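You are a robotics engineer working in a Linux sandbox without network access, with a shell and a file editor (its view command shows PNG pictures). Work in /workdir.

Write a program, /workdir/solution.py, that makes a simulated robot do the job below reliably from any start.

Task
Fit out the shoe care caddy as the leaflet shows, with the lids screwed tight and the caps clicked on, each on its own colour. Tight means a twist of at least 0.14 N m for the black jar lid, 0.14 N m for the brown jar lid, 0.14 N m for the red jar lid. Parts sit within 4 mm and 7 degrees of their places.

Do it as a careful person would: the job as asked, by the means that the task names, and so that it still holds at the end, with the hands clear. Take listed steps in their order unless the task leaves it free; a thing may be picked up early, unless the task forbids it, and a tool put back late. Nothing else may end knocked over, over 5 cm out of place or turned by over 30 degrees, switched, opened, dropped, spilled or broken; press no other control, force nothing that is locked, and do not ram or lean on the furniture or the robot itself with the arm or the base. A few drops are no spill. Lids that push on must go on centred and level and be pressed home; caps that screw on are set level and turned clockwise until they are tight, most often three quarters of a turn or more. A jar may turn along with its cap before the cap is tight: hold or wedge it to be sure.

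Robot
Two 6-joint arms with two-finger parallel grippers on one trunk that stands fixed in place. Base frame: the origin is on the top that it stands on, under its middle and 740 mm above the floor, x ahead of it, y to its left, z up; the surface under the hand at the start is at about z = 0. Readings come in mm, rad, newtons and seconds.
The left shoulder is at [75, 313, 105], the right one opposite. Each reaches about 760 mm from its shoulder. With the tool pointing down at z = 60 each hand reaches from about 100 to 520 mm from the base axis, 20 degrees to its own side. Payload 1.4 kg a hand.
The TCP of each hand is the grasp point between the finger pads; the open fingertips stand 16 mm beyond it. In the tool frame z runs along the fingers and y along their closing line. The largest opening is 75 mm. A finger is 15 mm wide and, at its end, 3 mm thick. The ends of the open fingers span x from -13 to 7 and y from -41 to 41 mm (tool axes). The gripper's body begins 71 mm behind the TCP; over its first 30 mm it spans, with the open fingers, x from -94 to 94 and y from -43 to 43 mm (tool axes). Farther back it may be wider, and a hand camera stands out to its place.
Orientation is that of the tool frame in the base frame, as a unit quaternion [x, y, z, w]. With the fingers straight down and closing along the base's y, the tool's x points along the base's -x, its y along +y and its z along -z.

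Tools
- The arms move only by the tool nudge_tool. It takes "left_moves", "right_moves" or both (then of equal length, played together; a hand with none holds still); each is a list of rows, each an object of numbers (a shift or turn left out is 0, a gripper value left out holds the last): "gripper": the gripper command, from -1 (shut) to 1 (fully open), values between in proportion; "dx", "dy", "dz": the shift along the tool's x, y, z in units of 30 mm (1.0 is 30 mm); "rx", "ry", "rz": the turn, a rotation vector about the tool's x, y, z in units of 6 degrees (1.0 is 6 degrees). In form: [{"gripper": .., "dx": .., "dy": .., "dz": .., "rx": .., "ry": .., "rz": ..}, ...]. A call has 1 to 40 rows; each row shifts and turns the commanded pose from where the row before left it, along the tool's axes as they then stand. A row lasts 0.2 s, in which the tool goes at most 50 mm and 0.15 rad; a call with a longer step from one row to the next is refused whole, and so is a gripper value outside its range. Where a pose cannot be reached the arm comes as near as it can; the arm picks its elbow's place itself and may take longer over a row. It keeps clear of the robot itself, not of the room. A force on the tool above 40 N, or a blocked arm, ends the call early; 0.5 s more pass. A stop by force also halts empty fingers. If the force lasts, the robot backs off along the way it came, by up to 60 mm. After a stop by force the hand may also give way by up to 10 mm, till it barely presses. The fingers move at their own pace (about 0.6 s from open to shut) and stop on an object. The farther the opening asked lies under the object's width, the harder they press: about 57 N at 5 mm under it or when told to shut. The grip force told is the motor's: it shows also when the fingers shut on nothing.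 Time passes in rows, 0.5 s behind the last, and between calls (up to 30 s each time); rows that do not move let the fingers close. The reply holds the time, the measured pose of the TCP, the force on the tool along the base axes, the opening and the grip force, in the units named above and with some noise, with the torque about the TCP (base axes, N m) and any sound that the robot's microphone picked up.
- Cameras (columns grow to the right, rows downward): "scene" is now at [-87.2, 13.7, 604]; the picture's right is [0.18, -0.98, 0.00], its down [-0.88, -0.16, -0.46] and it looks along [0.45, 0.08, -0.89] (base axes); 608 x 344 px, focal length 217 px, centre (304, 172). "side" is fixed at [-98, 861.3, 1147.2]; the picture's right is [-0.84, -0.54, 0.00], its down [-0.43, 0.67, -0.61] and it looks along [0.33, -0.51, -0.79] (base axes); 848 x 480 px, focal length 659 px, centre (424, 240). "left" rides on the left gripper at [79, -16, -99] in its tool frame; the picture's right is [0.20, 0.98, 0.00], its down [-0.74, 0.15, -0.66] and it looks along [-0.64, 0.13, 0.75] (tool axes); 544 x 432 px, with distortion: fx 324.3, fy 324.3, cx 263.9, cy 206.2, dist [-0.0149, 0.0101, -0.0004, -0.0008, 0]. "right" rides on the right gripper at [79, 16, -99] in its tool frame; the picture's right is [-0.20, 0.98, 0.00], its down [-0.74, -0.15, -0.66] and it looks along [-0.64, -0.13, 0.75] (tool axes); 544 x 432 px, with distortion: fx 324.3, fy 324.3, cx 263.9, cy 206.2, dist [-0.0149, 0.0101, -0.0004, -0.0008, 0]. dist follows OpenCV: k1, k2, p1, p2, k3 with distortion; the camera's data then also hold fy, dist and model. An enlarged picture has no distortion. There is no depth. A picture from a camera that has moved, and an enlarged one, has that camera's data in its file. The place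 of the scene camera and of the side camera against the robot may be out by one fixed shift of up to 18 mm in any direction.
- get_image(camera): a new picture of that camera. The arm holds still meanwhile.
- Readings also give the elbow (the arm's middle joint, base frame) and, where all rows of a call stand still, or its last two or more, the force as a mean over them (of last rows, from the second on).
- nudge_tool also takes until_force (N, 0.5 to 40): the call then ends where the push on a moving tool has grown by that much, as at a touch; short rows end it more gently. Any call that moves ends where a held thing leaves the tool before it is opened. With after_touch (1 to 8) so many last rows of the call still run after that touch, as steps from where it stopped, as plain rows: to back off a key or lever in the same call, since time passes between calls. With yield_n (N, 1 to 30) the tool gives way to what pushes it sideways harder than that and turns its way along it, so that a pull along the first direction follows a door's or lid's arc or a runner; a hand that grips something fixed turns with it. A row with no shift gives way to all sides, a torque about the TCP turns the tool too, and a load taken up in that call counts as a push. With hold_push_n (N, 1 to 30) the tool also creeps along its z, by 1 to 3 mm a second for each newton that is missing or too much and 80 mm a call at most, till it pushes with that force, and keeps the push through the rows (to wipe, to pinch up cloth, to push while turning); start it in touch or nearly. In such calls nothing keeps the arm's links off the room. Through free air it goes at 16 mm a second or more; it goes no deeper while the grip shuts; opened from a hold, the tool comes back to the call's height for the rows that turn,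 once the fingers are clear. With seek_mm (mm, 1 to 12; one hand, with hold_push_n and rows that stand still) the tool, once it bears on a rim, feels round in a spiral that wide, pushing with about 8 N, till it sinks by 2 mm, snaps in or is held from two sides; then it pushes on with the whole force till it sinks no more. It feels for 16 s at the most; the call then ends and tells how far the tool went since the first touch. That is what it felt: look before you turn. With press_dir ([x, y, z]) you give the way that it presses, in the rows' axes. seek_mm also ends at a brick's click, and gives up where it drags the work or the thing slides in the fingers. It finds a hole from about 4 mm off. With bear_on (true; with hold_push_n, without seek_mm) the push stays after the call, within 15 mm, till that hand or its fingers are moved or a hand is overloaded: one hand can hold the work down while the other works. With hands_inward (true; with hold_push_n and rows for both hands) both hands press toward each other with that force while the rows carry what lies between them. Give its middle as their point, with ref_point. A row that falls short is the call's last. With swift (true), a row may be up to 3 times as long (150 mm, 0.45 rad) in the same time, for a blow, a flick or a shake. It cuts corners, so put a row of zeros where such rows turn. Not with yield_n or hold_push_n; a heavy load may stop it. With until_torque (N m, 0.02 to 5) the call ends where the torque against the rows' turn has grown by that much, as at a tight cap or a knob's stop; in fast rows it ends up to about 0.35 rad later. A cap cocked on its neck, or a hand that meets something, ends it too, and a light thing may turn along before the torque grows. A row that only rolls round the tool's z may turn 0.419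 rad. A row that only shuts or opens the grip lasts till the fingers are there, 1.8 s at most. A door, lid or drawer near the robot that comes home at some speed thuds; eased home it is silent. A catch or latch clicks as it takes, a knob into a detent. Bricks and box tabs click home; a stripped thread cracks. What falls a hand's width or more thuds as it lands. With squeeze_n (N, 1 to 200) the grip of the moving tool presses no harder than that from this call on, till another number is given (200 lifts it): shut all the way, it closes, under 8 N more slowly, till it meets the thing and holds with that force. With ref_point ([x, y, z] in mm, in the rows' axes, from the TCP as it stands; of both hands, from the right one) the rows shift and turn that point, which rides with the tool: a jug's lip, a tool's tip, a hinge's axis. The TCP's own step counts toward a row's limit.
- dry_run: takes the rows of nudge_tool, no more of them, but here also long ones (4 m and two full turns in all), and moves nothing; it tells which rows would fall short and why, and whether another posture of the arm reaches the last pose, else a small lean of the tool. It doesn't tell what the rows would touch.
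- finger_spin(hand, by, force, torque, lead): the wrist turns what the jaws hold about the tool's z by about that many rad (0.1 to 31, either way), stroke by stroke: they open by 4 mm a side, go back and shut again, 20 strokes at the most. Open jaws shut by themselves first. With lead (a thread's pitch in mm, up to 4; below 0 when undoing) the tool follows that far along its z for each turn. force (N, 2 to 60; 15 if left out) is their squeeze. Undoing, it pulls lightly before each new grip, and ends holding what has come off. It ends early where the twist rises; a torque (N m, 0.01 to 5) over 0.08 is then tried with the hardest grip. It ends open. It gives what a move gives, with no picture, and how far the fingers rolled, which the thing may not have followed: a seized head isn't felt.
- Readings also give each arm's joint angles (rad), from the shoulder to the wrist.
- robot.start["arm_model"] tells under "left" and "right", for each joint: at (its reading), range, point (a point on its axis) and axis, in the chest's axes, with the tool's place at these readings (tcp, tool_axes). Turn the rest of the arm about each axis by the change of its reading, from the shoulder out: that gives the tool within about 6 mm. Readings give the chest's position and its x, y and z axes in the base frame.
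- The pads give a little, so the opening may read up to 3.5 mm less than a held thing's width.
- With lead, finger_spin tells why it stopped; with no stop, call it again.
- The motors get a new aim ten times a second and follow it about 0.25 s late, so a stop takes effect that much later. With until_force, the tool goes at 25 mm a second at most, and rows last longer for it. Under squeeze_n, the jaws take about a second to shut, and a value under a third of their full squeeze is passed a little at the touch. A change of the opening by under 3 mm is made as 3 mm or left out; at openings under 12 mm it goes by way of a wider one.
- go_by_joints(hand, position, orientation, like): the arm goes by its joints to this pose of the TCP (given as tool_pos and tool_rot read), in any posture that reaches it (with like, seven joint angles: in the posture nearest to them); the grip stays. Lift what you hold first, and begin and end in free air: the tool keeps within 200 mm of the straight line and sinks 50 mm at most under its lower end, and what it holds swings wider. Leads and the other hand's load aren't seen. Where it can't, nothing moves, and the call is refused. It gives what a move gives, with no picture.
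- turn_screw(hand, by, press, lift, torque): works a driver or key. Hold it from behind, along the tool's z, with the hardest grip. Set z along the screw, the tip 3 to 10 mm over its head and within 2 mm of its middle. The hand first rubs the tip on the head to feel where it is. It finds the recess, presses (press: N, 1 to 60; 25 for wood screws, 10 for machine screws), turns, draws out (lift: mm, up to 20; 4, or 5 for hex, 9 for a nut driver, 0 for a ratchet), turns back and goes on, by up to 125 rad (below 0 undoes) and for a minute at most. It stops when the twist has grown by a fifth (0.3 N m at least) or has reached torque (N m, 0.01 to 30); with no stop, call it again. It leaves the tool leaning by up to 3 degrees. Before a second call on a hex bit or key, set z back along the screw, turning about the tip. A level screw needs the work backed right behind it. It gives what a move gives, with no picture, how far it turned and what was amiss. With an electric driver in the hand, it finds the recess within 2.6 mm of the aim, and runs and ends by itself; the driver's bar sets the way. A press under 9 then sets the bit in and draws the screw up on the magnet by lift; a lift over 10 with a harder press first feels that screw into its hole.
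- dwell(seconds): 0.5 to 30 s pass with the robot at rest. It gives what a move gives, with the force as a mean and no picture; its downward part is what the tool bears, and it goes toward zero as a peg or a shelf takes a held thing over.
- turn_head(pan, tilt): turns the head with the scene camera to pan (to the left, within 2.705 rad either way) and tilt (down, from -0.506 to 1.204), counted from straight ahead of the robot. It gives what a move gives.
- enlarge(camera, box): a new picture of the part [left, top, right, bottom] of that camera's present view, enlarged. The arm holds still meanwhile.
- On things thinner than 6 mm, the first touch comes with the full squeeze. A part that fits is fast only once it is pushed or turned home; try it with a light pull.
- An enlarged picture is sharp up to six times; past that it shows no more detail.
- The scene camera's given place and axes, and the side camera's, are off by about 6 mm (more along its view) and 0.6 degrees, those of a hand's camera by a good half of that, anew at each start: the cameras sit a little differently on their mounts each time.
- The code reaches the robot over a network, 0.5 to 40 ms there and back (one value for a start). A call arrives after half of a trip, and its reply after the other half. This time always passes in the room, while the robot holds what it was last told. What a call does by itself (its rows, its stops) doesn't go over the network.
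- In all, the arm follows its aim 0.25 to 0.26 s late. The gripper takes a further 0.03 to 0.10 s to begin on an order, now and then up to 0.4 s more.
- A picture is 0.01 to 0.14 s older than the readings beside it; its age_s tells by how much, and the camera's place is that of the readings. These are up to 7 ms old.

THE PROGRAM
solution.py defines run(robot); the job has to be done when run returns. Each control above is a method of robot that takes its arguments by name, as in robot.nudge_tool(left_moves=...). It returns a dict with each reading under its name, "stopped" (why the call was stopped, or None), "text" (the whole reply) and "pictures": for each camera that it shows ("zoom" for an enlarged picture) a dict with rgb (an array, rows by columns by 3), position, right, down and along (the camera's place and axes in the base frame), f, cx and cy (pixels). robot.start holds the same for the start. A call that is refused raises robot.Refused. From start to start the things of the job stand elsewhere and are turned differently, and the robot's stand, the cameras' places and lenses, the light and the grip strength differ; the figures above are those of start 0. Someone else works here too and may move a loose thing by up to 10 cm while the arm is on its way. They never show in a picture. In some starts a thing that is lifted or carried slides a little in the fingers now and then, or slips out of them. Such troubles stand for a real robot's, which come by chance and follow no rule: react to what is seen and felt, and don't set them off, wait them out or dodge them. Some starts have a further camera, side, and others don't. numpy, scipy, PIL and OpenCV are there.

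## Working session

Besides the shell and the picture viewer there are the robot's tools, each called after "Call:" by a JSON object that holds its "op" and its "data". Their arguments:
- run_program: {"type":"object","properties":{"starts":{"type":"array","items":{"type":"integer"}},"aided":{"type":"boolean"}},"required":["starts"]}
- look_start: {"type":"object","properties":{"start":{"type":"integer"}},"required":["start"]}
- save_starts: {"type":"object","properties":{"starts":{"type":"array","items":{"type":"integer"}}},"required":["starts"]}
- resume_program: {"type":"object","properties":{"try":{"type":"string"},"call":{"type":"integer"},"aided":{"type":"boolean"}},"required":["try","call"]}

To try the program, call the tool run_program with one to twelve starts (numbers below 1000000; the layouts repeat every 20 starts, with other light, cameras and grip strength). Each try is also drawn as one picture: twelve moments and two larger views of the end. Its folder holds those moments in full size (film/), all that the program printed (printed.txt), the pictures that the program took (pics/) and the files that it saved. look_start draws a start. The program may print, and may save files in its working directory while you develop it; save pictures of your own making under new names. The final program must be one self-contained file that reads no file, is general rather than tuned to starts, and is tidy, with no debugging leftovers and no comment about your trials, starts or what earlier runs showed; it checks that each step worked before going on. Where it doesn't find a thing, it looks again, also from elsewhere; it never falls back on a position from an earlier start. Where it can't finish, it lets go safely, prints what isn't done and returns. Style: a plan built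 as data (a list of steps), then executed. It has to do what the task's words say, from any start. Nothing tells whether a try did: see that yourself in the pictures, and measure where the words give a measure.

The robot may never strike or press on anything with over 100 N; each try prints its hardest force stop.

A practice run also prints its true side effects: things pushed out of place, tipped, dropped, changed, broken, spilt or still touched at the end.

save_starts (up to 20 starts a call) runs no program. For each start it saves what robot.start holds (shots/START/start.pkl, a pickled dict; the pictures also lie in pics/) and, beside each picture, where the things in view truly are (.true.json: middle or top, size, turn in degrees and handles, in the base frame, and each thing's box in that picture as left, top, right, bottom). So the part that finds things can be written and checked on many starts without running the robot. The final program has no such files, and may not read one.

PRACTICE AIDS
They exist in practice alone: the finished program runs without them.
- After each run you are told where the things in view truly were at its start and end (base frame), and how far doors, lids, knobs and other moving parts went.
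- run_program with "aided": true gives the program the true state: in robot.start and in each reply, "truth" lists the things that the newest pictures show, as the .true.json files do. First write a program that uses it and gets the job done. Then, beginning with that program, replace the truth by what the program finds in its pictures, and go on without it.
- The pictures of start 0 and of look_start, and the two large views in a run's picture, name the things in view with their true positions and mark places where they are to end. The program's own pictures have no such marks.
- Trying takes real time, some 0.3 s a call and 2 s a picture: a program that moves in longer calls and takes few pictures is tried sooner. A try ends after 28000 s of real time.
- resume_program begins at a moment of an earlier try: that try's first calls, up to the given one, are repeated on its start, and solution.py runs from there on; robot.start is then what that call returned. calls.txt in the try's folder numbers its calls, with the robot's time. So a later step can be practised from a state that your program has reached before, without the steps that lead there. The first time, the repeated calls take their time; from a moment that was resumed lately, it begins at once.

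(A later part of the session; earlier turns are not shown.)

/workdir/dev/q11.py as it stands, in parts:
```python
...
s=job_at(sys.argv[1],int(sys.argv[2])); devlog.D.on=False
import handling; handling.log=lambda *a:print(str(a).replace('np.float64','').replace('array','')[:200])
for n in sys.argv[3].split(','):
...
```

```bash
cd /workdir/dev; cat lf; for r in 047_start58 047_start56 047_start50; do echo == $r; grep -n -E "TROUBLE|^turning|^stroke|^leg .* lid" ../runs/$r/log.txt | sed 's/np.float64//g; s/array//g' | cut -c1-200; done
```

```text
#!/bin/bash
# lf run from to [width]: compact log between call numbers, without fits
awk -v a=$2 -v b=$3 '/^#[0-9]+/{n=substr($1,2)+0} /^view/{n=substr($3,2)+0} n>=a&&n<=b' /workdir/runs/$1/log.txt | sed -E 's/ +/ /g; s/\[ /[/g; s/ \]/]/g; s/ cpu=[0-9]+ wall=[0-9]+//; s/ nudge//; s/np.float64//g; s/ ff=[0-9.]+//; s/ t=[0-9.]+//; s/ chi [0-9.]+//' | grep -vE "${X:-^ fit|^view|^ spot|^ hunt|^ weigh}" | cut -c1-${4:-170}
== 047_start58
690:leg black lid left to black jar costs [(7.4)] hold [-3.36  0.   22.53] [ 0.17  0.   -0.98]
755:turning right cost 10.8 sweep 30 [ 0.71  0.   -0.71]
782:stroke 30 twist 0.05 F (0.0, 0.0, 0.0) [-0.34  0.38 37.75] [237.0, 253.0, 31.0] y-172 t0 [237.0, 253.0, 53.0] y-121 t0
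793:stroke 60 twist 0.04 F (0.0, 0.0, 0.0) [ 0.03 -0.01 37.59] [238.0, 252.0, 31.0] y-172 t0 [237.0, 252.0, 53.0] y-151 t0
804:stroke 90 twist 0.01 F (0.0, 0.0, 0.0) [ 0.07 -0.06 37.24] [238.0, 252.0, 31.0] y-173 t0 [238.0, 252.0, 53.0] y179 t0
815:stroke 120 twist 0.01 F (0.0, 0.0, 0.0) [ 0.21 -0.11 37.05] [238.0, 252.0, 31.0] y-173 t0 [238.0, 252.0, 53.0] y149 t0
827:stroke 150 twist 0.03 F (0.0, 0.0, 0.0) [ 0.09 -0.18 36.76] [237.0, 251.0, 31.0] y-175 t0 [237.0, 251.0, 52.0] y119 t0
838:stroke 180 twist 0.01 F (0.0, 0.0, 0.0) [-0.09  0.11 36.54] [237.0, 252.0, 31.0] y-176 t0 [237.0, 252.0, 52.0] y89 t0
849:stroke 210 twist 0.08 F (0.0, 0.0, 0.0) [ 0.09 -0.02 36.36] [238.0, 252.0, 31.0] y-177 t0 [238.0, 252.0, 52.0] y59 t0
860:stroke 240 twist 0.04 F (0.0, 0.0, 0.0) [ 0.2  -0.21 36.12] [238.0, 252.0, 31.0] y-177 t0 [238.0, 252.0, 52.0] y29 t0
871:stroke 270 twist 0.00 F (0.0, 0.0, 0.0) [ 0.13 -0.16 35.83] [238.0, 252.0, 31.0] y-179 t0 [238.0, 252.0, 51.0] y-1 t0
882:stroke 300 twist 0.04 F (0.0, 0.0, 0.0) [-0.84 -1.58 35.96] [237.0, 251.0, 31.0] y178 t0 [237.0, 251.0, 51.0] y-31 t0
893:stroke 330 twist 0.05 F (0.0, 0.0, 0.0) [ 0.11 -0.24 35.3 ] [238.0, 251.0, 31.0] y176 t0 [238.0, 251.0, 51.0] y-61 t0
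904:stroke 360 twist 0.05 F (0.0, 0.0, 0.0) [ 0.17 -0.29 35.08] [238.0, 251.0, 31.0] y176 t0 [238.0, 251.0, 51.0] y-91 t0
910:TROUBLE black lid the right arm fell short of its aim
913:TROUBLE black lid the right arm fell short of its aim
916:TROUBLE black lid the right arm fell short of its aim
919:TROUBLE black lid the right arm fell short of its aim
922:TROUBLE black lid the right arm fell short of its aim
925:TROUBLE black lid the right arm fell short of its aim
928:TROUBLE black lid the right arm fell short of its aim
== 047_start56
815:leg black lid left to black jar costs [(7.8)] hold [-6.67  0.   19.84] [ 0.64  0.   -0.77]
827:TROUBLE black lid the black lid is not where it was
919:leg black lid left to black jar costs [(8.4)] hold [-6.67  0.   19.84] [ 0.64  0.   -0.77]
972:turning right cost 10.3 sweep 30 [ 0.77  0.   -0.64]
997:stroke 30 twist 0.05 F (0.0, 0.0, 0.0) [-0.31  0.25 37.44] [225.0, 207.0, 31.0] y-80 t0 [225.0, 207.0, 53.0] y-106 t0
1007:stroke 60 twist 0.08 F (0.0, 0.0, 0.0) [-0.2   0.09 37.24] [225.0, 207.0, 31.0] y-82 t0 [225.0, 207.0, 53.0] y-136 t0
1017:stroke 90 twist 0.04 F (0.0, 0.0, 0.0) [-0.17  0.15 36.94] [225.0, 207.0, 31.0] y-84 t0 [225.0, 207.0, 53.0] y-166 t0
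1028:stroke 120 twist 0.08 F (0.0, 0.0, 0.0) [-0.22  0.16 36.73] [225.0, 207.0, 31.0] y-86 t0 [225.0, 207.0, 53.0] y164 t0
1038:stroke 150 twist 0.11 F (0.0, 0.0, 0.0) [-0.27  0.23 36.5 ] [225.0, 207.0, 31.0] y-87 t0 [225.0, 207.0, 52.0] y135 t0
1048:stroke 180 twist 0.07 F (0.0, 0.0, 0.0) [-0.2   0.2  36.19] [225.0, 206.0, 31.0] y-88 t0 [225.0, 206.0, 52.0] y105 t0
1058:stroke 210 twist 0.03 F (0.0, 0.0, 0.0) [-0.04  0.15 36.05] [225.0, 207.0, 31.0] y-90 t0 [225.0, 207.0, 52.0] y75 t0
1068:stroke 240 twist 0.06 F (0.0, 0.0, 0.0) [-0.14  0.06 35.83] [225.0, 207.0, 31.0] y-92 t0 [225.0, 207.0, 52.0] y45 t0
1078:stroke 270 twist 0.06 F (0.0, 0.0, 0.0) [-0.18  0.11 35.55] [226.0, 207.0, 31.0] y-93 t0 [226.0, 207.0, 52.0] y15 t0
1088:stroke 300 twist 0.04 F (0.0, 0.0, 0.0) [-0.33  0.43 35.36] [225.0, 208.0, 31.0] y-96 t0 [225.0, 208.0, 51.0] y-15 t0
1098:stroke 330 twist 0.03 F (0.0, 0.0, 0.0) [-0.01  0.01 35.02] [225.0, 207.0, 31.0] y-98 t0 [225.0, 207.0, 51.0] y-45 t0
1108:stroke 360 twist 0.07 F (0.0, 0.0, 0.0) [-0.38  0.53 34.82] [225.0, 208.0, 31.0] y-99 t0 [225.0, 208.0, 51.0] y-75 t0
1119:stroke 390 twist 0.07 F (0.0, 0.0, 0.0) [-0.32  0.36 34.59] [225.0, 208.0, 31.0] y-100 t0 [225.0, 208.0, 51.0] y-105 t0
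1130:stroke 420 twist 0.09 F (0.0, 0.0, 0.0) [-0.15  0.06 34.3 ] [225.0, 207.0, 31.0] y-101 t0 [225.0, 207.0, 50.0] y-135 t0
1141:stroke 450 twist 0.07 F (0.0, 0.0, 0.0) [-0.08 -0.07 34.11] [226.0, 207.0, 31.0] y-102 t0 [226.0, 207.0, 50.0] y-165 t0
1153:stroke 480 twist 0.27 F (0.0, 0.0, 0.0) [-0.14  0.03 33.92] [226.0, 207.0, 31.0] y-108 t0 [226.0, 207.0, 50.0] y166 t0
1159:TROUBLE black lid the right arm fell short of its aim
1162:TROUBLE black lid the right arm fell short of its aim
1165:TROUBLE black lid the right arm fell short of its aim
1168:TROUBLE black lid the right arm fell short of its aim
1171:TROUBLE black lid the right arm fell short of its aim
1174:TROUBLE black lid the right arm fell short of its aim
== 047_start50
727:leg black lid right to black jar costs [(6.0)] hold [-4.62  0.   21.83] [ 0.34  0.   -0.94]
783:turning left cost 4.1 sweep 90 [ 0.09  0.   -1.  ]
806:stroke 90 twist 0.01 F (0.0, 0.0, 0.0) [-0.56  0.01 37.59] [185.0, 37.0, 31.0] y164 t0 [185.0, 37.0, 53.0] y-38 t0
817:stroke 180 twist -0.01 F (0.0, 0.0, 0.0) [-0.23  0.12 37.04] [185.0, 37.0, 31.0] y163 t0 [185.0, 37.0, 52.0] y-127 t0
829:stroke 270 twist 0.04 F (0.0, 0.0, 0.0) [ 0.17  0.4  35.98] [185.0, 38.0, 31.0] y163 t0 [185.0, 38.0, 51.0] y144 t0
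839:stroke 360 twist -0.02 F (0.0, 0.0, 0.0) [ 0.05  0.63 35.31] [185.0, 39.0, 31.0] y162 t0 [185.0, 39.0, 51.0] y54 t0
850:stroke 450 twist 0.16 F (0.0, 0.0, 0.0) [ 0.3   0.49 34.27] [185.0, 39.0, 31.0] y158 t0 [185.0, 39.0, 50.0] y-35 t0
863:stroke 540 twist 0.19 F (0.0, 0.0, 0.0) [ 0.13  0.62 34.1 ] [185.0, 39.0, 31.0] y80 t0 [185.0, 39.0, 50.0] y-124 t0
877:stroke 630 twist 0.24 F (0.0, 0.0, 0.0) [-0.09  1.21 34.82] [184.0, 40.0, 31.0] y-9 t0 [184.0, 40.0, 50.0] y146 t0
887:leg brown lid left to None costs [(8.6), (6.1)] hold [-6.67  0.   19.84] [ 0.64  0.   -0.77]
889:TROUBLE brown lid the left arm fell short of its aim
914:leg brown lid left to None costs [(12.6), (6.1)] hold [-6.67  0.   19.84] [ 0.64  0.   -0.77]
917:TROUBLE brown lid the left arm fell short of its aim
951:leg brown lid left to brown jar costs [(7.2)] hold [-3.36  0.   22.53] [ 0.17  0.   -0.98]
958:TROUBLE brown lid the brown lid is not where it was
993:leg brown lid right to brown jar costs [(8.4)] hold [-0.58  0.   23.23] [-0.17  0.   -0.98]
1007:TROUBLE brown lid the fingers missed the brown lid
1041:leg brown lid left to brown jar costs [(9.3)] hold [-2.  0. 23.] [ 0.  0. -1.]
1048:TROUBLE brown lid the brown lid is not where it was
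1083:leg brown lid left to brown jar costs [(6.8)] hold [-3.36  0.   22.53] [ 0.17  0.   -0.98]
1086:TROUBLE brown lid the left arm fell short of its aim
1121:leg brown lid left to brown jar costs [(12.4)] hold [-2.  0. 23.] [ 0.  0. -1.]
1124:TROUBLE brown lid the left arm fell short of its aim
```

```bash
cd /workdir/dev; cat kin.py; cat planning.py
```

```text
import cv2
import numpy as np
from scipy.spatial.transform import Rotation

# ---------------------------------------------------------------- geometry

def rot(axis, angle):
    c, s = np.cos(angle), np.sin(angle)
    if axis == "x":
        return np.array([[1, 0, 0], [0, c, -s], [0, s, c]])
    if axis == "y":
        return np.array([[c, 0, s], [0, 1, 0], [-s, 0, c]])
    return np.array([[c, -s, 0], [s, c, 0], [0, 0, 1]])


def expm(vector):
    return cv2.Rodrigues(np.array(vector, float))[0]


def logm(matrix):
    return Rotation.from_matrix(matrix[:3, :3]).as_rotvec()


def pose(position=(0, 0, 0), rotation=None):
    out = np.eye(4)
    out[:3, 3] = position
    if rotation is not None:
        out[:3, :3] = rotation
    return out


def inv(frame):
    return pose(-frame[:3, :3].T @ frame[:3, 3], frame[:3, :3].T)


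def apply(frame, points):
    return np.asarray(points, float) @ frame[:3, :3].T + frame[:3, 3]


def shifted(frame, shift):
    return pose(frame[:3, 3] + shift, frame[:3, :3])


def unit(vector):
    vector = np.asarray(vector, float)
    return vector / (np.linalg.norm(vector, axis=-1, keepdims=True) + 1e-12)


def wrap(angle):
    return (angle + np.pi) % (2 * np.pi) - np.pi


def blend(a, b, share):
    return pose(a[:3, 3] + share * (b[:3, 3] - a[:3, 3]),
                a[:3, :3] @ expm(share * logm(a[:3, :3].T @ b[:3, :3])))


def gap(a, b):
    """Distance (mm) and angle (rad) between two poses."""
    return np.linalg.norm(a[:3, 3] - b[:3, 3]), np.linalg.norm(logm(a[:3, :3].T @ b[:3, :3]))


DOWN = np.diag([-1.0, 1.0, -1.0])
UP = np.array([0.0, 0.0, 1.0])
deg = np.radians


def headings(angles):
    return [rot("z", deg(angle)) for angle in angles]


def tool_axes(heading, tilt=0.0, lean=0.0):
    """Fingers down; the camera looks toward heading and the fingers tilt that way."""
    return rot("z", heading) @ rot("x", lean) @ rot("y", -tilt) @ DOWN


# -------------------------------------------------------------- kinematics
# Joints: swing, shoulder, elbow, wrist pitch, wrist lean, roll, all with the
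# same sense on both arms.

SIDE = {"left": 1.0, "right": -1.0}
FOOT = {hand: np.array([60.0, 300.0 * side, 105.0]) for hand, side in SIDE.items()}
UPPER, FORE, FORE_BEND, WRIST = 264.0, np.hypot(245.0, 60.0), np.arctan2(60.0, 245.0), 74.0
TOOL = np.array([44.0, 0.0, 166.3])
LOW = np.array([-2.4, -1.5, 0.33, -1.5, -1.45, -2.03])
HIGH = np.array([2.4, 2.0, 3.0, 1.52, 1.45, 2.03])
STIFFNESS = np.array([200.0, 260.0, 280.0, 11.5, 9.5, 8.0])  # N m a radian


def joints_of(hand, reading):
    q, s = reading, SIDE[hand]
    return np.array([-s * q[0], q[1], q[3], q[4], s * (q[5] - np.pi / 2), s * q[6]])


def chain(hand, q):
    """Tool pose, with a point on each joint's axis and those axes."""
    swing = rot("z", q[0])
    shoulder = FOOT[hand] + 20.0 * swing[:, 0]
    elbow = shoulder + UPPER * swing @ rot("y", q[1])[:, 2]
    knuckle = elbow + FORE * swing @ rot("y", q[1] + q[2] - FORE_BEND)[:, 2]
    pitched = swing @ rot("y", q[1] + q[2] + q[3] - np.pi)
    wrist = knuckle - WRIST * pitched[:, 2]
    leaned = pitched @ rot("x", q[4])
    axes = leaned @ rot("z", q[5]) @ DOWN
    points = np.array([FOOT[hand], shoulder, elbow, knuckle, wrist, wrist])
    spins = np.array([UP, swing[:, 1], swing[:, 1], swing[:, 1], pitched[:, 0], leaned[:, 2]])
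    return pose(wrist + axes @ TOOL, axes), points, spins


def forward(hand, q):
    return chain(hand, q)[0]


def inverse(hand, tool):
    """Joint angles for a tool pose, or None when it is too far away."""
    wrist = tool[:3, 3] - tool[:3, :3] @ TOOL - FOOT[hand]
    swing = np.arctan2(wrist[1], wrist[0])
    m = rot("z", -swing) @ tool[:3, :3] @ DOWN
    pitch = np.arctan2(m[0, 2], m[2, 2])
    lean = -np.arcsin(np.clip(m[1, 2], -1, 1))
    roll = np.arctan2(m[1, 0], m[1, 1])
    r = np.hypot(wrist[0], wrist[1]) - 20.0 + WRIST * np.sin(pitch)
    z = wrist[2] + WRIST * np.cos(pitch)
    cosine = (r * r + z * z - UPPER ** 2 - FORE ** 2) / (2 * UPPER * FORE)
    if abs(cosine) > 1:
        return None
    bend = np.arccos(cosine)
    shoulder = np.arctan2(r, z) - np.arctan2(FORE * np.sin(bend), UPPER + FORE * cosine)
    elbow = bend + FORE_BEND
    return np.array([swing, shoulder, elbow, pitch + np.pi - shoulder - elbow, lean, roll])


def strained(hand, q, point, force):
    """The command at which the soft joints rest at q while this force (N) bears on a point of the tool."""
    _, points, spins = chain(hand, q)
    return q - np.sum(spins * np.cross(point - points, force), 1) / 1000 / STIFFNESS


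def slack(q):
    """How far the joints are from their limits (below 0: out of reach)."""
    return -1.0 if q is None else float(min((q - LOW).min(), (HIGH - q).min()))
from parts import *
from itertools import product

# ---------------------------------------------------------------- planning

WIDE, NARROW = 6.0, 3.5  # the gap between each open finger and a part that it takes, or lets go
MEETING_ROOM = (220, -110, 200), (400, 110, 340)  # the corners of the space where one hand may pass a part to the other
LEEWAY = 16.0  # the least clearance on the way
TIPS = (0, 0, 16)  # the fingertips, in the tool's frame
STIFF_LINE = np.array([-0.21, 0.0, -0.98])  # from the TCP through the wrist, in the tool's axes
HEAD = np.array([-80.0, 0.0, 610.0])  # about where the head's camera is
STAND = Shape(tubes=[(0, 0, 0, 55, 0, 70, DARK), (-20, 0, 0, 45, 70, 300, DARK), (-60, 0, 0, 60, 300, 600, DARK)],
              vague=[(box(15, 105, s * 195, s * 405, 0, 10), DARK) for s in BOTH], step=FAR)


@lru_cache(maxsize=None)
def gripper_skin(opening):
    """Points on the fingers and balls that fill the gripper: x, y, z and radius."""
    balls = [(x, y, -83, 12) for x in (-82, -63, -44, -25, -6) for y in (-33, -11, 11, 33)]
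    balls += [(-44, 0, z, 36) for z in (-118, -150)] + [(x, 0, -110, 14) for x in (5, 30, 55)] + [(79, 0, -104, 30)]
    for z in np.linspace(FINGER[0, 0], FINGER[-1, 0], 14):
        x0, x1, inner, outer = (np.interp(-z, -FINGER[:, 0], column) for column in FINGER.T[1:])
        for s in BOTH:
            balls += [(x, s * (opening / 2 + outer), z, 0) for x in np.linspace(x0, x1, int((x1 - x0) / 9) + 2)]
            balls += [(x, s * (opening / 2 + inner), z, 0) for x in (x0, x1)]
    return np.array(balls, float)


def arm_skin(arm, q, opening, load=None):
    """The balls that fill the arm at these readings; load is a part and its pose in the hand."""
    tool, points, spins = arm.chain(q)
    hand = gripper_skin(round(opening))
    elbow, knuckle, wrist = points[2:5]
    balls = [np.c_[apply(tool, hand[:, :3]), hand[:, 3]],
             np.c_[[wrist, wrist + 55 * spins[4], knuckle, 0.7 * knuckle + 0.3 * elbow], [42, 38, 50, 42]]]
    if load:
        balls.append(load[0].balls(tool @ load[1]))
    return np.vstack(balls)


def clearances(balls, bodies):
    """The gap between the balls and the table, and each body that is near them."""
    gaps = [(balls[:, 2] - balls[:, 3]).min()]
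    for shape, frame in bodies:
        local = (balls[:, :3] - frame[:3, 3]) @ frame[:3, :3]
        near = np.maximum(shape.low - local, local - shape.high).max(1) < balls[:, 3] + 25
        if near.any():
            gaps.append((shape.distance(local[near]) - balls[near, 3]).min())
    return np.array(gaps)


def overlap(shape, frame, balls):
    """How far balls, given in this frame, reach into a shape."""
    return (balls[:, 3] - shape.distance(apply(frame, balls[:, :3]))).max()


def own_room(hand, q):
    """The gap between the hand and the upper arm or its foot."""
    tool, points, _ = chain(hand, q)
    balls, gaps = apply(tool, [(79, -16 * SIDE[hand], -119), (-36, 0, -54)]), []
    for a, b, girth in ((points[1], points[2], 0), (points[0] * [1, 1, 0], points[0], 10)):
        share = np.clip((balls - a) @ (b - a) / ((b - a) @ (b - a)), 0, 1)
        gaps.append(np.linalg.norm(balls - a - share[:, None] * (b - a), axis=1) - [66, 112] - girth)
    return np.min(gaps)


def wrist_room(hand, q):
    """The gap between the wrist's motor and the trunk or the other shoulder."""
    _, points, spins = chain(hand, q)
    posts = np.array([(-20, 0), FOOT[hand][:2] * [1, -1]])
    return (np.linalg.norm((points[4] + 55 * spins[4])[:2] - posts, axis=1) - [115, 80]).min()


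def awkwardness(arm, q):
    """A cost for joint angles; infinite when they are out of reach."""
    if slack(q) < 0.03 or SIDE[arm.hand] * q[0] < -1.3 and wrist_room(arm.hand, q) < 0:
        return np.inf
    room = own_room(arm.hand, q) if q[2] > 1.8 else FAR
    if room < 11:
        return np.inf
    return (2 * np.exp(-slack(q) / 0.08) + 4 * np.exp(-(q[2] - LOW[2]) / 0.25) + 8 * np.exp(-room / 12)
            + 0.4 * q[4] ** 2 + 0.1 * q[5] ** 2)


def poised(arm, swing, radius, height):
    place = np.r_[FOOT[arm.hand][:2], height] + radius * rot("z", swing)[:, 0]
    return inverse(arm.hand, pose(place, tool_axes(swing, deg(25))))


def parking(arm):
    return poised(arm, SIDE[arm.hand] * deg(95), 400, 240)


def bearing(tool, force):
    """The force on the tool as it bears down.  The soft wrist would rather push along
    the fingers; a little of that is left, but too little to shove the caddy."""
    line = tool[:3, :3] @ STIFF_LINE
    slant = line[:2] / line[2]
    return force * np.r_[slant * min(1, 0.15 / (np.linalg.norm(slant) + 1e-6)), 1]


@dataclass(eq=False)
class Site:
    """A place where a part rests."""
    base: Thing  # what it is on; None for the table
    rest: np.ndarray  # its pose in the room
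    rise: float  # how far it has to be lifted to come clear
    margin: float  # the gap between it and each open finger
    push: float = 0.0  # how hard the hand may have to bear on it


@dataclass
class Stance:
    """Where the tool is as it takes or sets down a part, and the ways there."""
    rest: np.ndarray  # the part's pose
    tool: np.ndarray
    back: np.ndarray  # the open hand, drawn back
    lifted: np.ndarray  # the hand with the part lifted clear
    opening: float
    cost: float = np.inf
    sweep: float = 0.0  # how far the hand can turn a lid from here


@dataclass
class Leg:
    """One carry of a part, from a stance to a stance."""
    arm: Arm
    hold: np.ndarray  # the part's pose in the hand
    source: Stance
    target: Stance
    cost: float
    base: Thing = None  # what the part is set on; None for the table
    seat: np.ndarray = None  # its pose there
    shift: float = 0.0  # along a plate, from where the cameras put it to where it is felt to go in
    strain: tuple = (0.0, 0.0, 0.0)  # on the seat: the hand's turn, its push, and a correction of that


def holds(part, lying, fallen=False):
    """The poses that a part may have in the hand, with their costs, the best first."""
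    found = []
    for rank, pinch in enumerate(pinch for pinch in part.pinches if pinch.usual or fallen):
        tilts = [*range(-170, 181, 10), *range(-135, 136, 90)] if lying else range(-20, 51, 10)
        for tilt in range(-30, 31, 10) if pinch.shallow else tilts:
            hold = inv(pinch.frame @ pose(rotation=tool_axes(0, deg(tilt))) @ pose(-PAD))
            if not fallen or overlap(part.shape, inv(hold), gripper_skin(round(pinch.width))) < 1.5:
                found.append((0.3 * rank + (abs(tilt) / 7 if pinch.shallow else min(((tilt - 15) / 35) ** 2, 1.5)), hold))
    return sorted(found, key=lambda entry: entry[0])


def twins(part, rest, fallen=False):
    """The poses in which a part looks the same and, unless it has fallen, can be taken with a level grip."""
    if not part.kind.round:
        return [rest, rest @ pose(rotation=rot("z", np.pi))]
    if abs(rest[2, 2]) > 0.7:
        level, turns = -np.arctan2(rest[1, 0], rest[0, 0]) * np.sign(rest[2, 2]), range(0, 360, 10)
    else:
        level, turns = np.arctan2(rest[2, 1], rest[2, 0]), range(0, 360, 15) if fallen else (0, 180, 12, -12, 168, 192)
    return [rest @ pose(rotation=rot("z", level + deg(turn))) for turn in turns]


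def tipped(tool, pivot, swing, angle):
    """The tool turned about a point so that it points farther away from the shoulder."""
    turn = expm(-angle * rot("z", swing)[:, 1])
    return pose(pivot + turn @ (tool[:3, 3] - pivot), turn @ tool[:3, :3])


def stand_off(part, hold):
    """The step back by which the fingertips clear the part."""
    points = apply(hold, part.skin)
    return pose([0, 0, -np.clip(32 - points[np.abs(points[:, 0]) < 30, 2].min(), 40, 75)])


class Planner:
    """Finds grasps and ways for one part among the bodies around it."""

    def __init__(self, part, bodies, room=2.0, fallen=False):
        self.part, self.bodies, self.memory = part, [*bodies, (STAND, np.eye(4))], {}
        self.room = room  # the least clearance at a grasp
        self.fallen = fallen  # whether any grasp will do

    def crowding(self, arm, tool, opening, extra=()):
        """A cost for how near the hand comes to other things; infinite when it touches."""
        gaps = clearances(arm_skin(arm, arm.joints_for(tool), opening), [*self.bodies, *extra])
        return np.inf if gaps.min() < self.room else float(np.sum(4 * np.exp(-gaps / 4)))

    def blindness(self, arm, stance):
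        """A cost for how little the hand's camera and the head see of the part's foot at a stance, just lifted."""
        frame = shifted(stance.rest, (self.part.kind.depth + 5) * UP)
        tool = frame @ inv(stance.rest) @ stance.tool
        foot = apply(frame, self.part.skin[self.part.skin[:, 2] < 15])
        bodies = [(self.part.shape, frame), (gripper_shape(round(self.part.kind.width)), tool), *self.bodies[:-1]]
        seen = [np.mean(trace(bodies, eye, unit(foot - eye))[0] > np.linalg.norm(foot - eye, axis=1) - 3)
                for eye in (apply(tool, arm.camera.local[:3, 3]), HEAD)]
        return np.maximum(1 - np.array(seen) / 0.4, 0) @ [5, 2]

    def rise(self):
        """How far the part has to be lifted to come out of where it is."""
        return next((z for z in range(15, 55, 5)
                     if clearances(self.part.balls(shifted(self.part.frame, z * UP)), self.bodies).min() > 5), 55)

    def options(self, arm, hold, site):
        """The stances for each twin of the pose, with only the cost of their joint angles."""
        back, opening = stand_off(self.part, hold), self.part.pinch(hold).width + 2 * site.margin
        roll = pose(rotation=rot("z", np.arctan2(hold[1, 0], hold[1, 1]) * self.part.kind.round))
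        for twin in np.array(twins(self.part, site.rest, self.fallen)) @ roll:
            tool = twin @ inv(hold)
            stance = Stance(twin, tool, tool @ back, shifted(tool, site.rise * UP), opening)
            if tool[2, 2] < 0.35:
                stance.cost = awkwardness(arm, arm.joints_for(tool))
            q, excess = arm.joints_for(stance.back) if stance.cost < np.inf else None, 0.0
            if q is not None and q[3] > HIGH[3] - 0.06:
                excess = min(q[3] - HIGH[3] + 0.08, deg(15))
                stance.back = tipped(stance.back, apply(stance.back, TIPS), q[0], excess)
            if stance.cost < np.inf:
                ends = [arm.joints_for(stance.back), arm.joints_for(stance.lifted)]
                if site.push:
                    ends.append(strained(arm.hand, arm.joints_for(tool), twin[:3, 3], bearing(tool, site.push)))
                stance.cost = max(stance.cost, *(awkwardness(arm, end) for end in ends)) + 8 * excess
                stance.cost += sum(4 * np.exp(-np.sum(np.divide(gap(tool, other), [25, deg(25)]) ** 2))
                                   for culprit, other in self.part.shunned if culprit is arm)
            yield stance

    def stance(self, arm, hold, site):
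        """The best stance at a site, or None."""
        best, key = None, (arm.hand, hold.tobytes(), site)
        if key in self.memory:
            return self.memory[key]
        for stance in sorted(self.options(arm, hold, site), key=lambda s: s.cost):
            bound = best.cost if best else np.inf
            if stance.cost >= bound:
                break
            stance.cost += self.crowding(arm, stance.tool, stance.opening, [(self.part.shape, stance.rest)])
            if stance.cost < bound:
                ways = (blend(stance.tool, stance.back, 0.4), stance.back, blend(stance.tool, stance.lifted, 0.5),
                        stance.lifted)
                stance.cost += max(self.crowding(arm, tool, stance.opening) for tool in ways)
            if stance.cost < bound and site.push and self.part.kind is DAUBER:
                stance.cost += self.blindness(arm, stance)
            if stance.cost < bound:
                best = stance
        self.memory[key] = best
        return best

    def turning_stance(self, arm, hold, site):
        """The stance from which the hand can turn a lid farthest clockwise, or None."""
        options = list(self.options(arm, hold, site))
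        for stance in options:
            if stance.cost < np.inf:
                stance.cost += self.crowding(arm, stance.tool, stance.opening)
        best, best_cost = None, np.inf
        for first, stance in enumerate(options):
            for count in range(2, 10):
                costs = [options[first - k].cost for k in range(count + 1)]
                cost = 0.5 * (max(costs) + np.mean(costs)) + 14 / count
                if cost < best_cost and self.crowding(arm, stance.back, stance.opening) < np.inf:
                    best, best_cost = replace(stance, cost=cost, sweep=deg(10 * count)), cost
        return best

    def leg(self, arms, start, goal, bound):
        """The best carry between two sites that costs less than bound, or None."""
        best, order = None, sorted((goal, start), key=lambda site: abs(site.rest[2, 2]) < 0.7)
        for arm in arms:
            for cost, hold in holds(self.part, min(start.rest[2, 2], goal.rest[2, 2]) < 0.7):
                for site in order:
                    stance = self.stance(arm, hold, site) if cost < bound else None
                    cost += stance.cost if stance else np.inf
                if cost < bound:
                    source, target = (self.stance(arm, hold, site) for site in (start, goal))
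                    if self.way(arm, arm.joints_for(source.lifted), arm.joints_for(target.lifted),
                                self.part.kind.width, (self.part, hold)):
                        best, bound = Leg(arm, hold, source, target, cost, goal.base), cost
        return best

    def journey(self, arms, start, goal, stops, bound=np.inf):
        """The best carries by way of one of the stops, or straight if there are none; or None."""
        if not stops:
            leg = self.leg(arms, start, goal, bound)
            return leg and [leg]
        best = None
        for stop in stops:
            last = self.leg(arms, stop, goal, bound)
            first = last and self.leg(arms, start, stop, bound - last.cost)
            if first:
                best, bound = [first, last], first.cost + last.cost - 2
        return best

    def pickups(self, arms, site):
        """Every way to take the part up, wherever it may lead, the best first."""
        choices = holds(self.part, True, self.fallen)
        stances = [(arm, cost, hold, self.stance(arm, hold, site)) for arm in arms for cost, hold in choices]
        legs = [Leg(arm, hold, stance, None, cost + stance.cost) for arm, cost, hold, stance in stances if stance]
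        return sorted(legs, key=lambda leg: leg.cost)

    def second_grips(self, held, choices):
        """Where a second hand can be on the part, seen from the first, with costs and the second's holds."""
        first, found = gripper_shape(round(self.part.pinch(held).width + 2 * WIDE)), []
        second, away = gripper_skin(round(self.part.kind.width + 2 * WIDE)), inv(stand_off(self.part, held))
        for (cost, hold), twin in product(choices, twins(self.part, held, True)[::1 + self.part.kind.round]):
            tool = twin @ inv(hold)
            room = -max(overlap(first, place, second) for place in (tool, tool @ stand_off(self.part, hold), away @ tool))
            found += [(cost + 8 * np.exp(-room / 12), tool, hold)] * bool(room > 6)
        return sorted(found, key=lambda entry: entry[0])

    def meeting(self, giver, held, taker, choices):
        """The leg by which the other hand takes the part over somewhere in the air, or None."""
        def strain(arm, tool, hold):
            cost = awkwardness(arm, arm.joints_for(tool))
            return cost if cost == np.inf else max(cost, awkwardness(arm, arm.joints_for(tool @ stand_off(self.part, hold))))

        grips, random, options = self.second_grips(held, choices)[:30], np.random.default_rng(len(self.part.shunned)), []
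        for turn in random.standard_normal((1200 * bool(grips), 4)):
            tool = pose(random.uniform(*MEETING_ROOM), Rotation.from_quat(turn).as_matrix())
            own = strain(giver, tool, held)
            options += [(own + cost + strain(taker, tool @ other, hold), tool, tool @ other, hold)
                        for cost, other, hold in grips if own < 6]
        span, opening = self.part.pinch(held).width, self.part.kind.width + 2 * WIDE
        for cost, tool, other, hold in sorted(options, key=lambda entry: entry[0])[:200]:
            q, back = giver.joints_for(tool), other @ stand_off(self.part, hold)
            if cost < np.inf and clearances(arm_skin(giver, q, span, (self.part, held)), self.bodies).min() > 30:
                around = [*self.bodies, *giver.bodies(q, span)]
                if (clearances(arm_skin(taker, taker.joints_for(other), opening), around).min() > 6
                        and Planner(None, [*around, (self.part.shape, tool @ held)]).way(
                            taker, parking(taker), taker.joints_for(back), opening)):
                    return Leg(taker, hold, Stance(tool @ held, other, back, other, opening), None, cost)
        return None

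    def ladder(self, arm, q, opening, load):
        """Joint angles that climb from q, tipping the hand outward only as far as it has to."""
        def room(joints):
            return clearances(arm_skin(arm, joints, opening, load), self.bodies).min()

        rungs, rooms = [q], [room(q)]
        for count in range(16):
            tool, enough = arm.tool_at(rungs[-1]), min(rooms[-1] + (2 if count > 4 else -0.5), LEEWAY)
            pivot, swing, options = apply(tool, load[1][:3, 3] if load else TIPS), rungs[-1][0], []
            for tip, inward in ((0, 0), (4, 0), (0, 8), (8, 0), (4, 8), (12, 0), (8, 12), (0, -8), (8, -8), (4, -20)):
                step = 14 * UP - inward * rot("z", swing)[:, 0]
                joints = arm.joints_for(shifted(tipped(tool, pivot, swing, deg(tip)), step))
                if (slack(joints) >= min(0.05, slack(rungs[-1])) and joints[2] > min(0.6, rungs[-1][2] - 0.01)
                        and own_room(arm.hand, joints) >= min(15, own_room(arm.hand, rungs[-1]))):
                    options.append((room(joints), joints))
                    if options[-1][0] >= enough:
                        break
            best = max(options, key=lambda entry: entry[0], default=(-np.inf, None))
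            if best[0] < min(rooms[-1] - 0.5, 4.0):
                break
            rooms.append(best[0])
            rungs.append(best[1])
        return rungs, rooms

    def free(self, arm, a, b, opening, load, leeway):
        count = int(np.abs((b - a) * [500, 500, 400, 280, 220, 160]).max() / 18) + 2
        probes = (a + (b - a) * (k + 1) / count for k in np.argsort(np.arange(1, count) * 0.618 % 1))
        return all(clearances(arm_skin(arm, q, opening, load), self.bodies).min() >= leeway and own_room(arm.hand, q) > 8
                   for q in probes)

    def way(self, arm, start, goal, opening, load=None, leeway=LEEWAY):
        """Joint angles to pass from start to goal, or None."""
        (up, up_rooms), (down, down_rooms) = (self.ladder(arm, q, opening, load) for q in (start, goal))
        pairs = [(i, j) for i in range(len(up)) for j in range(len(down)) if min(up_rooms[i], down_rooms[j]) >= leeway]
        pairs.sort(key=lambda pair: sum(pair) + 0.5 * max(pair))
        for i, j in pairs[:40:2] + pairs[40::6] + pairs[-1:]:
            if self.free(arm, up[i], down[j], opening, load, leeway):
                return up[:i + 1] + down[j::-1]
        for (i, j), (shoulder, elbow, pitch) in product(pairs[-1:], ((0.0, 1.3, 0.9), (-0.4, 1.5, 0.8), (0.2, 0.8, 0.5))):
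            high = np.array([(up[i][0] + down[j][0]) / 2, shoulder, elbow, pitch, 0.0, (up[i][5] + down[j][5]) / 2])
            if all(self.free(arm, q, high, opening, load, leeway) for q in (up[i], down[j])):
                return up[:i + 1] + [high] + down[j::-1]
        return None
```

```bash
cd /workdir/dev; sed -n 893,935p ../runs/047_start58/log.txt | sed -E 's/ +/ /g; s/np.float64//g' | cut -c1-420; echo; sed -n 1141,1166p ../runs/047_start56/log.txt | sed -E 's/ +/ /g; s/np.float64//g' | cut -c1-420; echo; sed -n 884,892p ../runs/047_start50/log.txt | sed -E 's/ +/ /g; s/np.float64//g' | cut -c1-520;  sed -n 912,918p ../runs/047_start50/log.txt | sed -E 's/ +/ /g; s/np.float64//g' | cut -c1-520; cat devlog.py
```

```text
stroke 330 twist 0.05 F (0.0, 0.0, 0.0) [ 0.11 -0.24 35.3 ] [238.0, 251.0, 31.0] y176 t0 [238.0, 251.0, 51.0] y-61 t0
#277 t=526.2 r nudge n=1 {'squeeze_n': 200} g=0.0 tool=[233.46 246.16 57. ] F=[-0.4 0.9 -0.5] M=[ 0.02 -0.06 0.03] w=50.8 ff=58.5 
#278 t=528.0 r nudge n=6 tool=[232.11 241.53 47.52] F=[-2.5 -2.7 19.8] M=[-0.02 -0.05 0. ] w=50.8 ff=58.1 
#279 t=530.6 r nudge n=10 tool=[231.66 245.75 48.62] F=[-2.9 -2.1 19.7] M=[ 0.18 -0.13 0.05] w=50.8 ff=57.9 
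#280 t=532.1 r nudge n=5 tool=[232.62 248.7 56.95] F=[0.4 4.1 1.3] M=[-0.03 -0.01 -0.05] w=50.8 ff=57.3 
#281 t=533.1 r nudge n=1 g=59.0 tool=[232.51 248.81 57.25] F=[-0.4 -0.3 -0.4] M=[ 0.03 -0.01 -0.05] w=58.8 ff=0.0 
#282 t=535.0 r nudge n=7 tool=[234.29 245.45 57.08] F=[ 1. 1.6 -0.8] M=[-0.02 -0.01 -0.03] w=58.8 ff=0.0 
view 93 #283 cam=[140.27 159.92 69.42] f=324 cpu=136 wall=1255
 fit v93 caddy: share 0.78 n 294 blur 1.5 d [ 0.26 -0.34 -0.13] [-0.1 -0.05 -0.12] chi 0.7
 fit v93 black lid: share 0.62 n 88 blur 2.1 d [-0.4 -0.39 0.1 ] [-0.14 -0.13 -0.06] chi 1.0
 fit v93 black lid: share 0.96 n 48 blur 5.0 d [-0.9 -0.3 0.37] [-0.19 -0.64 -0.01] chi 0.6
stroke 360 twist 0.05 F (0.0, 0.0, 0.0) [ 0.17 -0.29 35.08] [238.0, 251.0, 31.0] y176 t0 [238.0, 251.0, 51.0] y-91 t0
#284 t=537.4 r nudge n=1 {'squeeze_n': 200} g=0.0 tool=[233.03 245.98 57.13] F=[ 0. -1. 0.1] M=[ 0.03 -0.01 0.05] w=50.8 ff=58.0 
#285 t=539.4 r nudge n=7 tool=[231.17 240.09 42.05] F=[-2.4 -1.2 23.3] M=[0.04 0.04 0.03] w=50.8 ff=57.7 
#286 t=540.2 r nudge n=1 tool=[231.38 240.07 40.74] F=[-3.1 -1.1 24.1] M=[ 0. -0.07 -0.05] w=50.8 ff=57.7 
#287 t=542.8 r nudge n=10 tool=[230.67 244.41 42.01] F=[-3.3 -3.2 24.5] M=[ 0.11 -0.25 0. ] w=50.8 ff=57.8 
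#288 t=543.6 r nudge n=6 tool=[230.87 244.61 42.22] F=[-3.6 -2.1 24.2] M=[ 0.02 -0.26 -0.01] w=50.8 ff=57.9 right hand out of reach, approached as far as the arm can: row 1 (row 1: the arm would meet the robot's body; short by 5.0 mm and 0.017 rad)
TROUBLE black lid the right arm fell short of its aim
=== checkpoint 288 trouble
#289 t=544.4 r nudge n=7 tool=[230.87 244.61 42.32] F=[-2.6 -2.8 23.8] M=[ 0.02 -0.25 -0.01] w=50.8 ff=57.9 right hand out of reach, approached as far as the arm can: row 1 (row 1: the arm would meet the robot's body; short by 4.0 mm and 0.017 rad)
TROUBLE black lid the right arm fell short of its aim
=== checkpoint 289 trouble
#290 t=545.1 r nudge n=7 tool=[230.97 244.71 42.32] F=[-3.4 -2.8 24.4] M=[ 0.03 -0.23 -0.03] w=50.8 ff=57.8 right hand out of reach, approached as far as the arm can: row 1 (row 1: the arm would meet the robot's body; short by 4.0 mm and 0.017 rad)
TROUBLE black lid the right arm fell short of its aim
=== checkpoint 290 trouble
#291 t=545.9 r nudge n=7 tool=[230.96 244.7 42.33] F=[-2.6 -2.5 24.7] M=[ 0.04 -0.25 0.01] w=50.8 ff=58.0 right hand out of reach, approached as far as the arm can: row 1 (row 1: the arm would meet the robot's body; short by 4.0 mm and 0.017 rad)
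TROUBLE black lid the right arm fell short of its aim
=== checkpoint 291 trouble
#292 t=546.7 r nudge n=6 tool=[230.96 244.8 42.32] F=[-2.3 -2.5 24.7] M=[ 0.03 -0.24 -0.01] w=50.8 ff=58.4 right hand out of reach, approached as far as the arm can: row 1 (row 1: the arm would meet the robot's body; short by 4.0 mm and 0.017 rad)
TROUBLE black lid the right arm fell short of its aim
=== checkpoint 292 trouble
#293 t=547.5 r nudge n=6 tool=[231.06 244.8 42.42] F=[-3.7 -2. 24.6] M=[ 0.01 -0.29 0. ] w=50.8 ff=58.0 right hand out of reach, approached as far as the arm can: row 1 (row 1: the arm would meet the robot's body; short by 4.0 mm and 0.017 rad)
TROUBLE black lid the right arm fell short of its aim
=== checkpoint 293 trouble
#294 t=548.2 r nudge n=5 tool=[231.06 244.8 42.42] F=[-3. -2.3 24.9] M=[ 0. -0.21 0. ] w=50.8 ff=58.6 right hand out of reach, approached as far as the arm can: row 1 (row 1: the arm would meet the robot's body; short by 4.0 mm and 0.017 rad)
TROUBLE black lid the right arm fell short of its aim
=== checkpoint 294 trouble
GAVE UP the black lid could not be fitted
#295 t=549.0 r nudge n=5 tool=[231.06 244.8 42.42] F=[-3.6 -3.3 24.5] M=[ 0.02 -0.23 -0.03] w=50.8 ff=57.8 right hand out of reach, approached as far as the arm can: row 1 (row 1: the arm would meet the robot's body; short by 4.0 mm and 0.017 rad)

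stroke 450 twist 0.07 F (0.0, 0.0, 0.0) [-0.08 -0.07 34.11] [226.0, 207.0, 31.0] y-102 t0 [226.0, 207.0, 50.0] y-165 t0
#354 t=668.6 r nudge n=1 {'squeeze_n': 200} g=0.0 tool=[226.14 201.31 56.35] F=[ 0.7 -0.1 -0.2] M=[ 0.01 -0.03 0.02] w=50.8 ff=57.9 
#355 t=670.7 r nudge n=8 tool=[222.71 196.31 40.92] F=[-2.8 -2.6 23.4] M=[-0.05 -0.48 -0.11] w=50.8 ff=58.1 
#356 t=671.7 r nudge n=2 tool=[221.31 196.47 39.39] F=[-2.1 -2.9 26.1] M=[ 0.07 -0.67 0.01] w=50.8 ff=57.6 
#357 t=672.4 r nudge n=1 tool=[221.52 196.07 38.29] F=[-1.8 -2.6 29.9] M=[-0.11 -0.74 -0.03] w=50.8 ff=57.7 
#358 t=675.0 r nudge n=10 tool=[220.01 202.18 39.26] F=[-0.3 -3.2 31.6] M=[-0.22 -0.67 0.23] w=50.6 ff=57.8 
#359 t=677.1 r nudge n=8 tool=[223.23 204.91 56.42] F=[0. 2.2 2.1] M=[-0.05 0.08 0.02] w=50.6 ff=57.2 
#360 t=678.1 r nudge n=1 g=59.0 tool=[223.89 204.91 56.84] F=[-0.4 0.2 -0.4] M=[0.01 0.02 0. ] w=58.8 ff=0.1 
#361 t=680.0 r nudge n=7 tool=[226.11 201.59 56.32] F=[-0.1 1.7 0.2] M=[-0.02 0.06 0.02] w=58.8 ff=0.0 
view 123 #362 cam=[133.45 117.55 61.89] f=324 cpu=179 wall=1530
 fit v123 caddy: share 0.86 n 232 blur 1.4 d [-0.19 -0.37 0.38] [-0.01 -0.06 0.03] chi 0.7
 fit v123 black lid: share 0.92 n 33 blur 1.8 d [-0.16 0.15 -0.38] [ 0.02 -0.07 -0.03] chi 0.6
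stroke 480 twist 0.27 F (0.0, 0.0, 0.0) [-0.14 0.03 33.92] [226.0, 207.0, 31.0] y-108 t0 [226.0, 207.0, 50.0] y166 t0
#363 t=682.0 r nudge n=1 {'squeeze_n': 200} g=0.0 tool=[226.59 200.95 55.44] F=[ 0. -0.2 -0.2] M=[ 0.04 -0.02 -0.01] w=51.0 ff=57.6 
#364 t=684.1 r nudge n=8 tool=[221.24 196.55 40.47] F=[ 0.7 0.7 21.7] M=[-0.09 -0.48 0.01] w=51.0 ff=57.7 
#365 t=684.9 r nudge n=1 tool=[221.99 195.86 38.77] F=[-2.3 -3. 27.5] M=[-0.19 -0.47 -0.04] w=51.0 ff=58.0 
#366 t=687.4 r nudge n=10 tool=[219.71 202.13 39.74] F=[-1.9 -3.6 30. ] M=[-0.42 -0.46 0.12] w=51.0 ff=57.9 
#367 t=688.6 r nudge n=7 tool=[221.05 204.13 47.11] F=[-3.2 -4.5 23.9] M=[-0.03 -0.06 0.08] w=51.0 ff=58.2 right hand out of reach, approached as far as the arm can: row 3 (row 3: the arm would meet the robot's body; short by 6.0 mm and 0.017 rad)
TROUBLE black lid the right arm fell short of its aim
=== checkpoint 367 trouble
#368 t=689.5 r nudge n=6 tool=[221.15 204.03 47.13] F=[-2.4 -4.2 22.8] M=[-0.09 -0.1 0.06] w=51.0 ff=58.1 right hand out of reach, approached as far as the arm can: row 2 (row 2: the arm would meet the robot's body; short by 6.0 mm and 0.017 rad)
TROUBLE black lid the right arm fell short of its aim
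=== checkpoint 368 trouble
#369 t=690.3 r nudge n=4 tool=[221.15 204.03 47.13] F=[-3. -3.8 22.7] M=[-0.13 -0.11 0.04] w=51.0 ff=57.7 right hand out of reach, approached as far as the arm can: row 1 (row 1: the arm would meet the robot's body; short by 4.0 mm and 0.017 rad)
TROUBLE black lid the right arm fell short of its aim
=== checkpoint 369 trouble

 fit v92 black lid: share 0.70 n 116 blur 0.5 d [-0.25 0.3 0.48] [ 0.37 -0.1 0.03] chi 1.5
seated black lid [-0.42 0.02 -0.31 0.12 -1.06 0. ] [(0.58, 161), (0.7, 116)] [184.0, 40.0, 31.0] y-9 t0 [184.0, 40.0, 50.0] y146 t0
=== checkpoint 262 done black lid
leg brown lid left to None costs [(8.6), (6.1)] hold [-6.67 0. 19.84] [ 0.64 0. -0.77]
#263 t=541.1 l nudge n=20 g=64.0 tool=[ 172.72 -264.98 67.83] F=[ 0.7 -2.4 -0.6] M=[ 0. 0.03 -0.01] w=64.2 ff=0.0 left hand out of reach, approached as far as the arm can: row 20 (row 20: the arm would meet the other arm; short by 5.0 mm and 0.0 rad)
TROUBLE brown lid the left arm fell short of its aim
=== checkpoint 263 trouble
#264 t=541.8 l nudge n=1 tool=[ 172.41 -266.27 75.31] F=[-0.7 4.5 0.7] M=[-0.03 -0.01 -0.01] w=64.2 ff=0.1 
#265 t=549.8 l nudge n=36 tool=[446.22 561.83 289.74] F=[-0.7 -0.5 -1.2] M=[ 0.03 -0.04 -0.03] w=64.2 ff=0.1 
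view 102 #276 cam=[-76.46 -3.66 620.79] f=800 cpu=169 wall=1310
 fit v102 blue cap: share 0.89 n 114 blur 0.4 d [-0.6 -0.77 0.38] [-0.28 0.14 0. ] chi 2.0
leg brown lid left to None costs [(12.6), (6.1)] hold [-6.67 0. 19.84] [ 0.64 0. -0.77]
#277 t=593.0 l nudge n=36 g=64.0 tool=[544.41 103.12 232.81] F=[ 0.7 -0.1 -0.2] M=[-0.02 -0.02 -0.02] w=64.2 ff=0.0 
#278 t=598.1 l nudge n=23 g=64.0 tool=[ 172.89 -263. 65.21] F=[ 0.5 -2.6 0. ] M=[-0.03 0. -0.02] w=64.2 ff=0.0 left hand out of reach, approached as far as the arm can: row 23 (row 23: the arm would meet the other arm; short by 7.0 mm and 0.0 rad)
TROUBLE brown lid the left arm fell short of its aim
=== checkpoint 278 trouble
import os, pickle, time, cv2, numpy as np
from vision import *
np.set_printoptions(precision=2,suppress=True,linewidth=200)
class D: f=None; views=0; calls=0; clock=0; t0=time.time(); on=True; truth=None
def log(*a):
    if not D.on: return
    if D.f is None: D.f=open('log.txt','a')
    print(*a,file=D.f,flush=True)
def log_call(rig,control,args,r):
    D.clock=r['clock']
    if not D.on: return
    hs=[h for h in SIDE if h+'_moves' in args or args.get('hand')==h]
    opt={k:v for k,v in args.items() if not k.endswith('_moves')}
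    for a in rig.arms:
        if a.hand in hs:
            rows=args.get(a.hand+'_moves',[]); g=[x['gripper'] for x in rows if 'gripper' in x]
            extra=[l for l in r['text'].split('\n') if l.strip() and not any(l.startswith(p) for p in('clock','left_','right_','chest','head','left joints','right joints','truth'))]
            log(f"#{D.calls} t={r['clock']:.1f} {a.hand[0]} {control[:5]} n={len(rows)} {opt or ''} {'g=%.1f'%(37.5*(1+g[0])) if g else ''} tool={a.frame[:3,3]} F={a.force} M={a.moment} w={a.opening} ff={r[a.hand+'_finger_force']}",r['stopped'] or '',' | '.join(extra)[:400])
def log_view(rig,view,picture):
    D.views+=1; view.number=D.views
    if not D.on: return
    os.makedirs('v',exist_ok=True)
    p={k:v for k,v in picture.items() if k!='rgb'}; p['png']=cv2.imencode('.png',picture['rgb'])[1]
    p['frame']=view.frame; p['things']={n:t.frame for n,t in rig.things.items() if t.known}
    p['arms']={a.hand:(a.frame,a.opening,a.reading) for a in rig.arms}
    p['truth']=D.truth
    pickle.dump(p,open(f'v/{D.views}.pkl','wb'))
    log(f"view {D.views} #{D.calls} cam={view.frame[:3,3]} f={view.f:.0f} cpu={time.process_time():.0f} wall={time.time()-D.t0:.0f}")
def log_fit(rig,view,thing,fit,blur,spread):
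    if not D.on: return
    t=twist_of(thing.frame,fit.frame); name=getattr(thing,'name',None) or thing.hand
    log(f"   fit v{view.number} {name}: share {fit.share:.2f} n {fit.count} blur {blur:.1f} d {t[:3]} {np.degrees(t[3:])} chi {np.sqrt(t@np.linalg.solve(spread,t)):.1f}")
    with open(f'v/{view.number}.fits','ab') as f: pickle.dump((name,inv(view.frame)@fit.frame,fit.share,fit.count,inv(view.frame)@thing.frame),f)
class Counted:
    """Counts the calls, as calls.txt does."""
    def __init__(s,robot): s._r=robot; s.start=robot.start; s.Refused=getattr(robot,'Refused',Exception)
    def __getattr__(s,n):
        f=getattr(s._r,n)
        def g(**k):
            D.calls+=1
            r=f(**k)
            if r.get('truth'): D.truth=r['truth']
            return r
        return g
def checkpoint(job,tag):
    if not D.on: return
    os.makedirs('ck',exist_ok=True)
    robot=job.robot; job.robot=None
    pickle.dump((job,D.calls,D.views),open(f'ck/{D.calls}.pkl','wb')); job.robot=robot
    log(f'=== checkpoint {D.calls} {tag}')
def restore(robot,run,call):
    import glob
    job,D.calls,D.views=pickle.load(open(f'/workdir/runs/{run}/ck/{call}.pkl','rb'))
    job.robot=Counted(robot)
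    return job
def refresh(job):
    import survey,belief,parts
    S={n:s for n,s,*_ in survey.FURNISHINGS}
    for n,t in job.things.items():
        if n in S: t.shape=S[n]
    for st in parts.PLAN:
        new=parts.Part(belief.Belief(),st); t=job.things[st.name]
        for k,v in new.__dict__.items():
            if k in('shape','step','kind','seat','skin','pinches') or k not in t.__dict__: setattr(t,k,v)
    for t in job.things.values(): t.__dict__.setdefault('done',False)
    new=type(job)(job.robot)
    for k,v in new.__dict__.items():
        if k not in job.__dict__: setattr(job,k,v)
    for a,b in zip(job.arms,new.arms):
        if 'foot' not in a.__dict__: a.foot=belief.Node(job.belief,pose(FOOT[a.hand]),belief.spread_of(3,0.1))
        for k,v in b.__dict__.items():
            if k not in a.__dict__: setattr(a,k,v)
    return job
def log_truth(*names):
    if not D.truth: return
    T=D.truth['things'] if isinstance(D.truth,dict) else D.truth
    log('   truth',[{k:v for k,v in t.items() if k not in('box','size')} for t in T if any(n in t['name'] for n in names)])
def log_spring(arm,poses):
    if D.on and poses and np.linalg.norm(arm.force)+10*np.linalg.norm(arm.moment)>4:
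        with open('spring.pkl','ab') as f: pickle.dump((arm.hand,inverse(arm.hand,poses[-1]),arm.q,arm.force,arm.moment),f)
def truth_of(key):
    if not D.truth: return ''
    T=D.truth['things'] if isinstance(D.truth,dict) else D.truth
    return ' '.join(f"{t['centre']} y{t['yaw']:.0f} t{t['tilt']}" for t in T if key in t['name'] and 'daub' not in t['name'])
```

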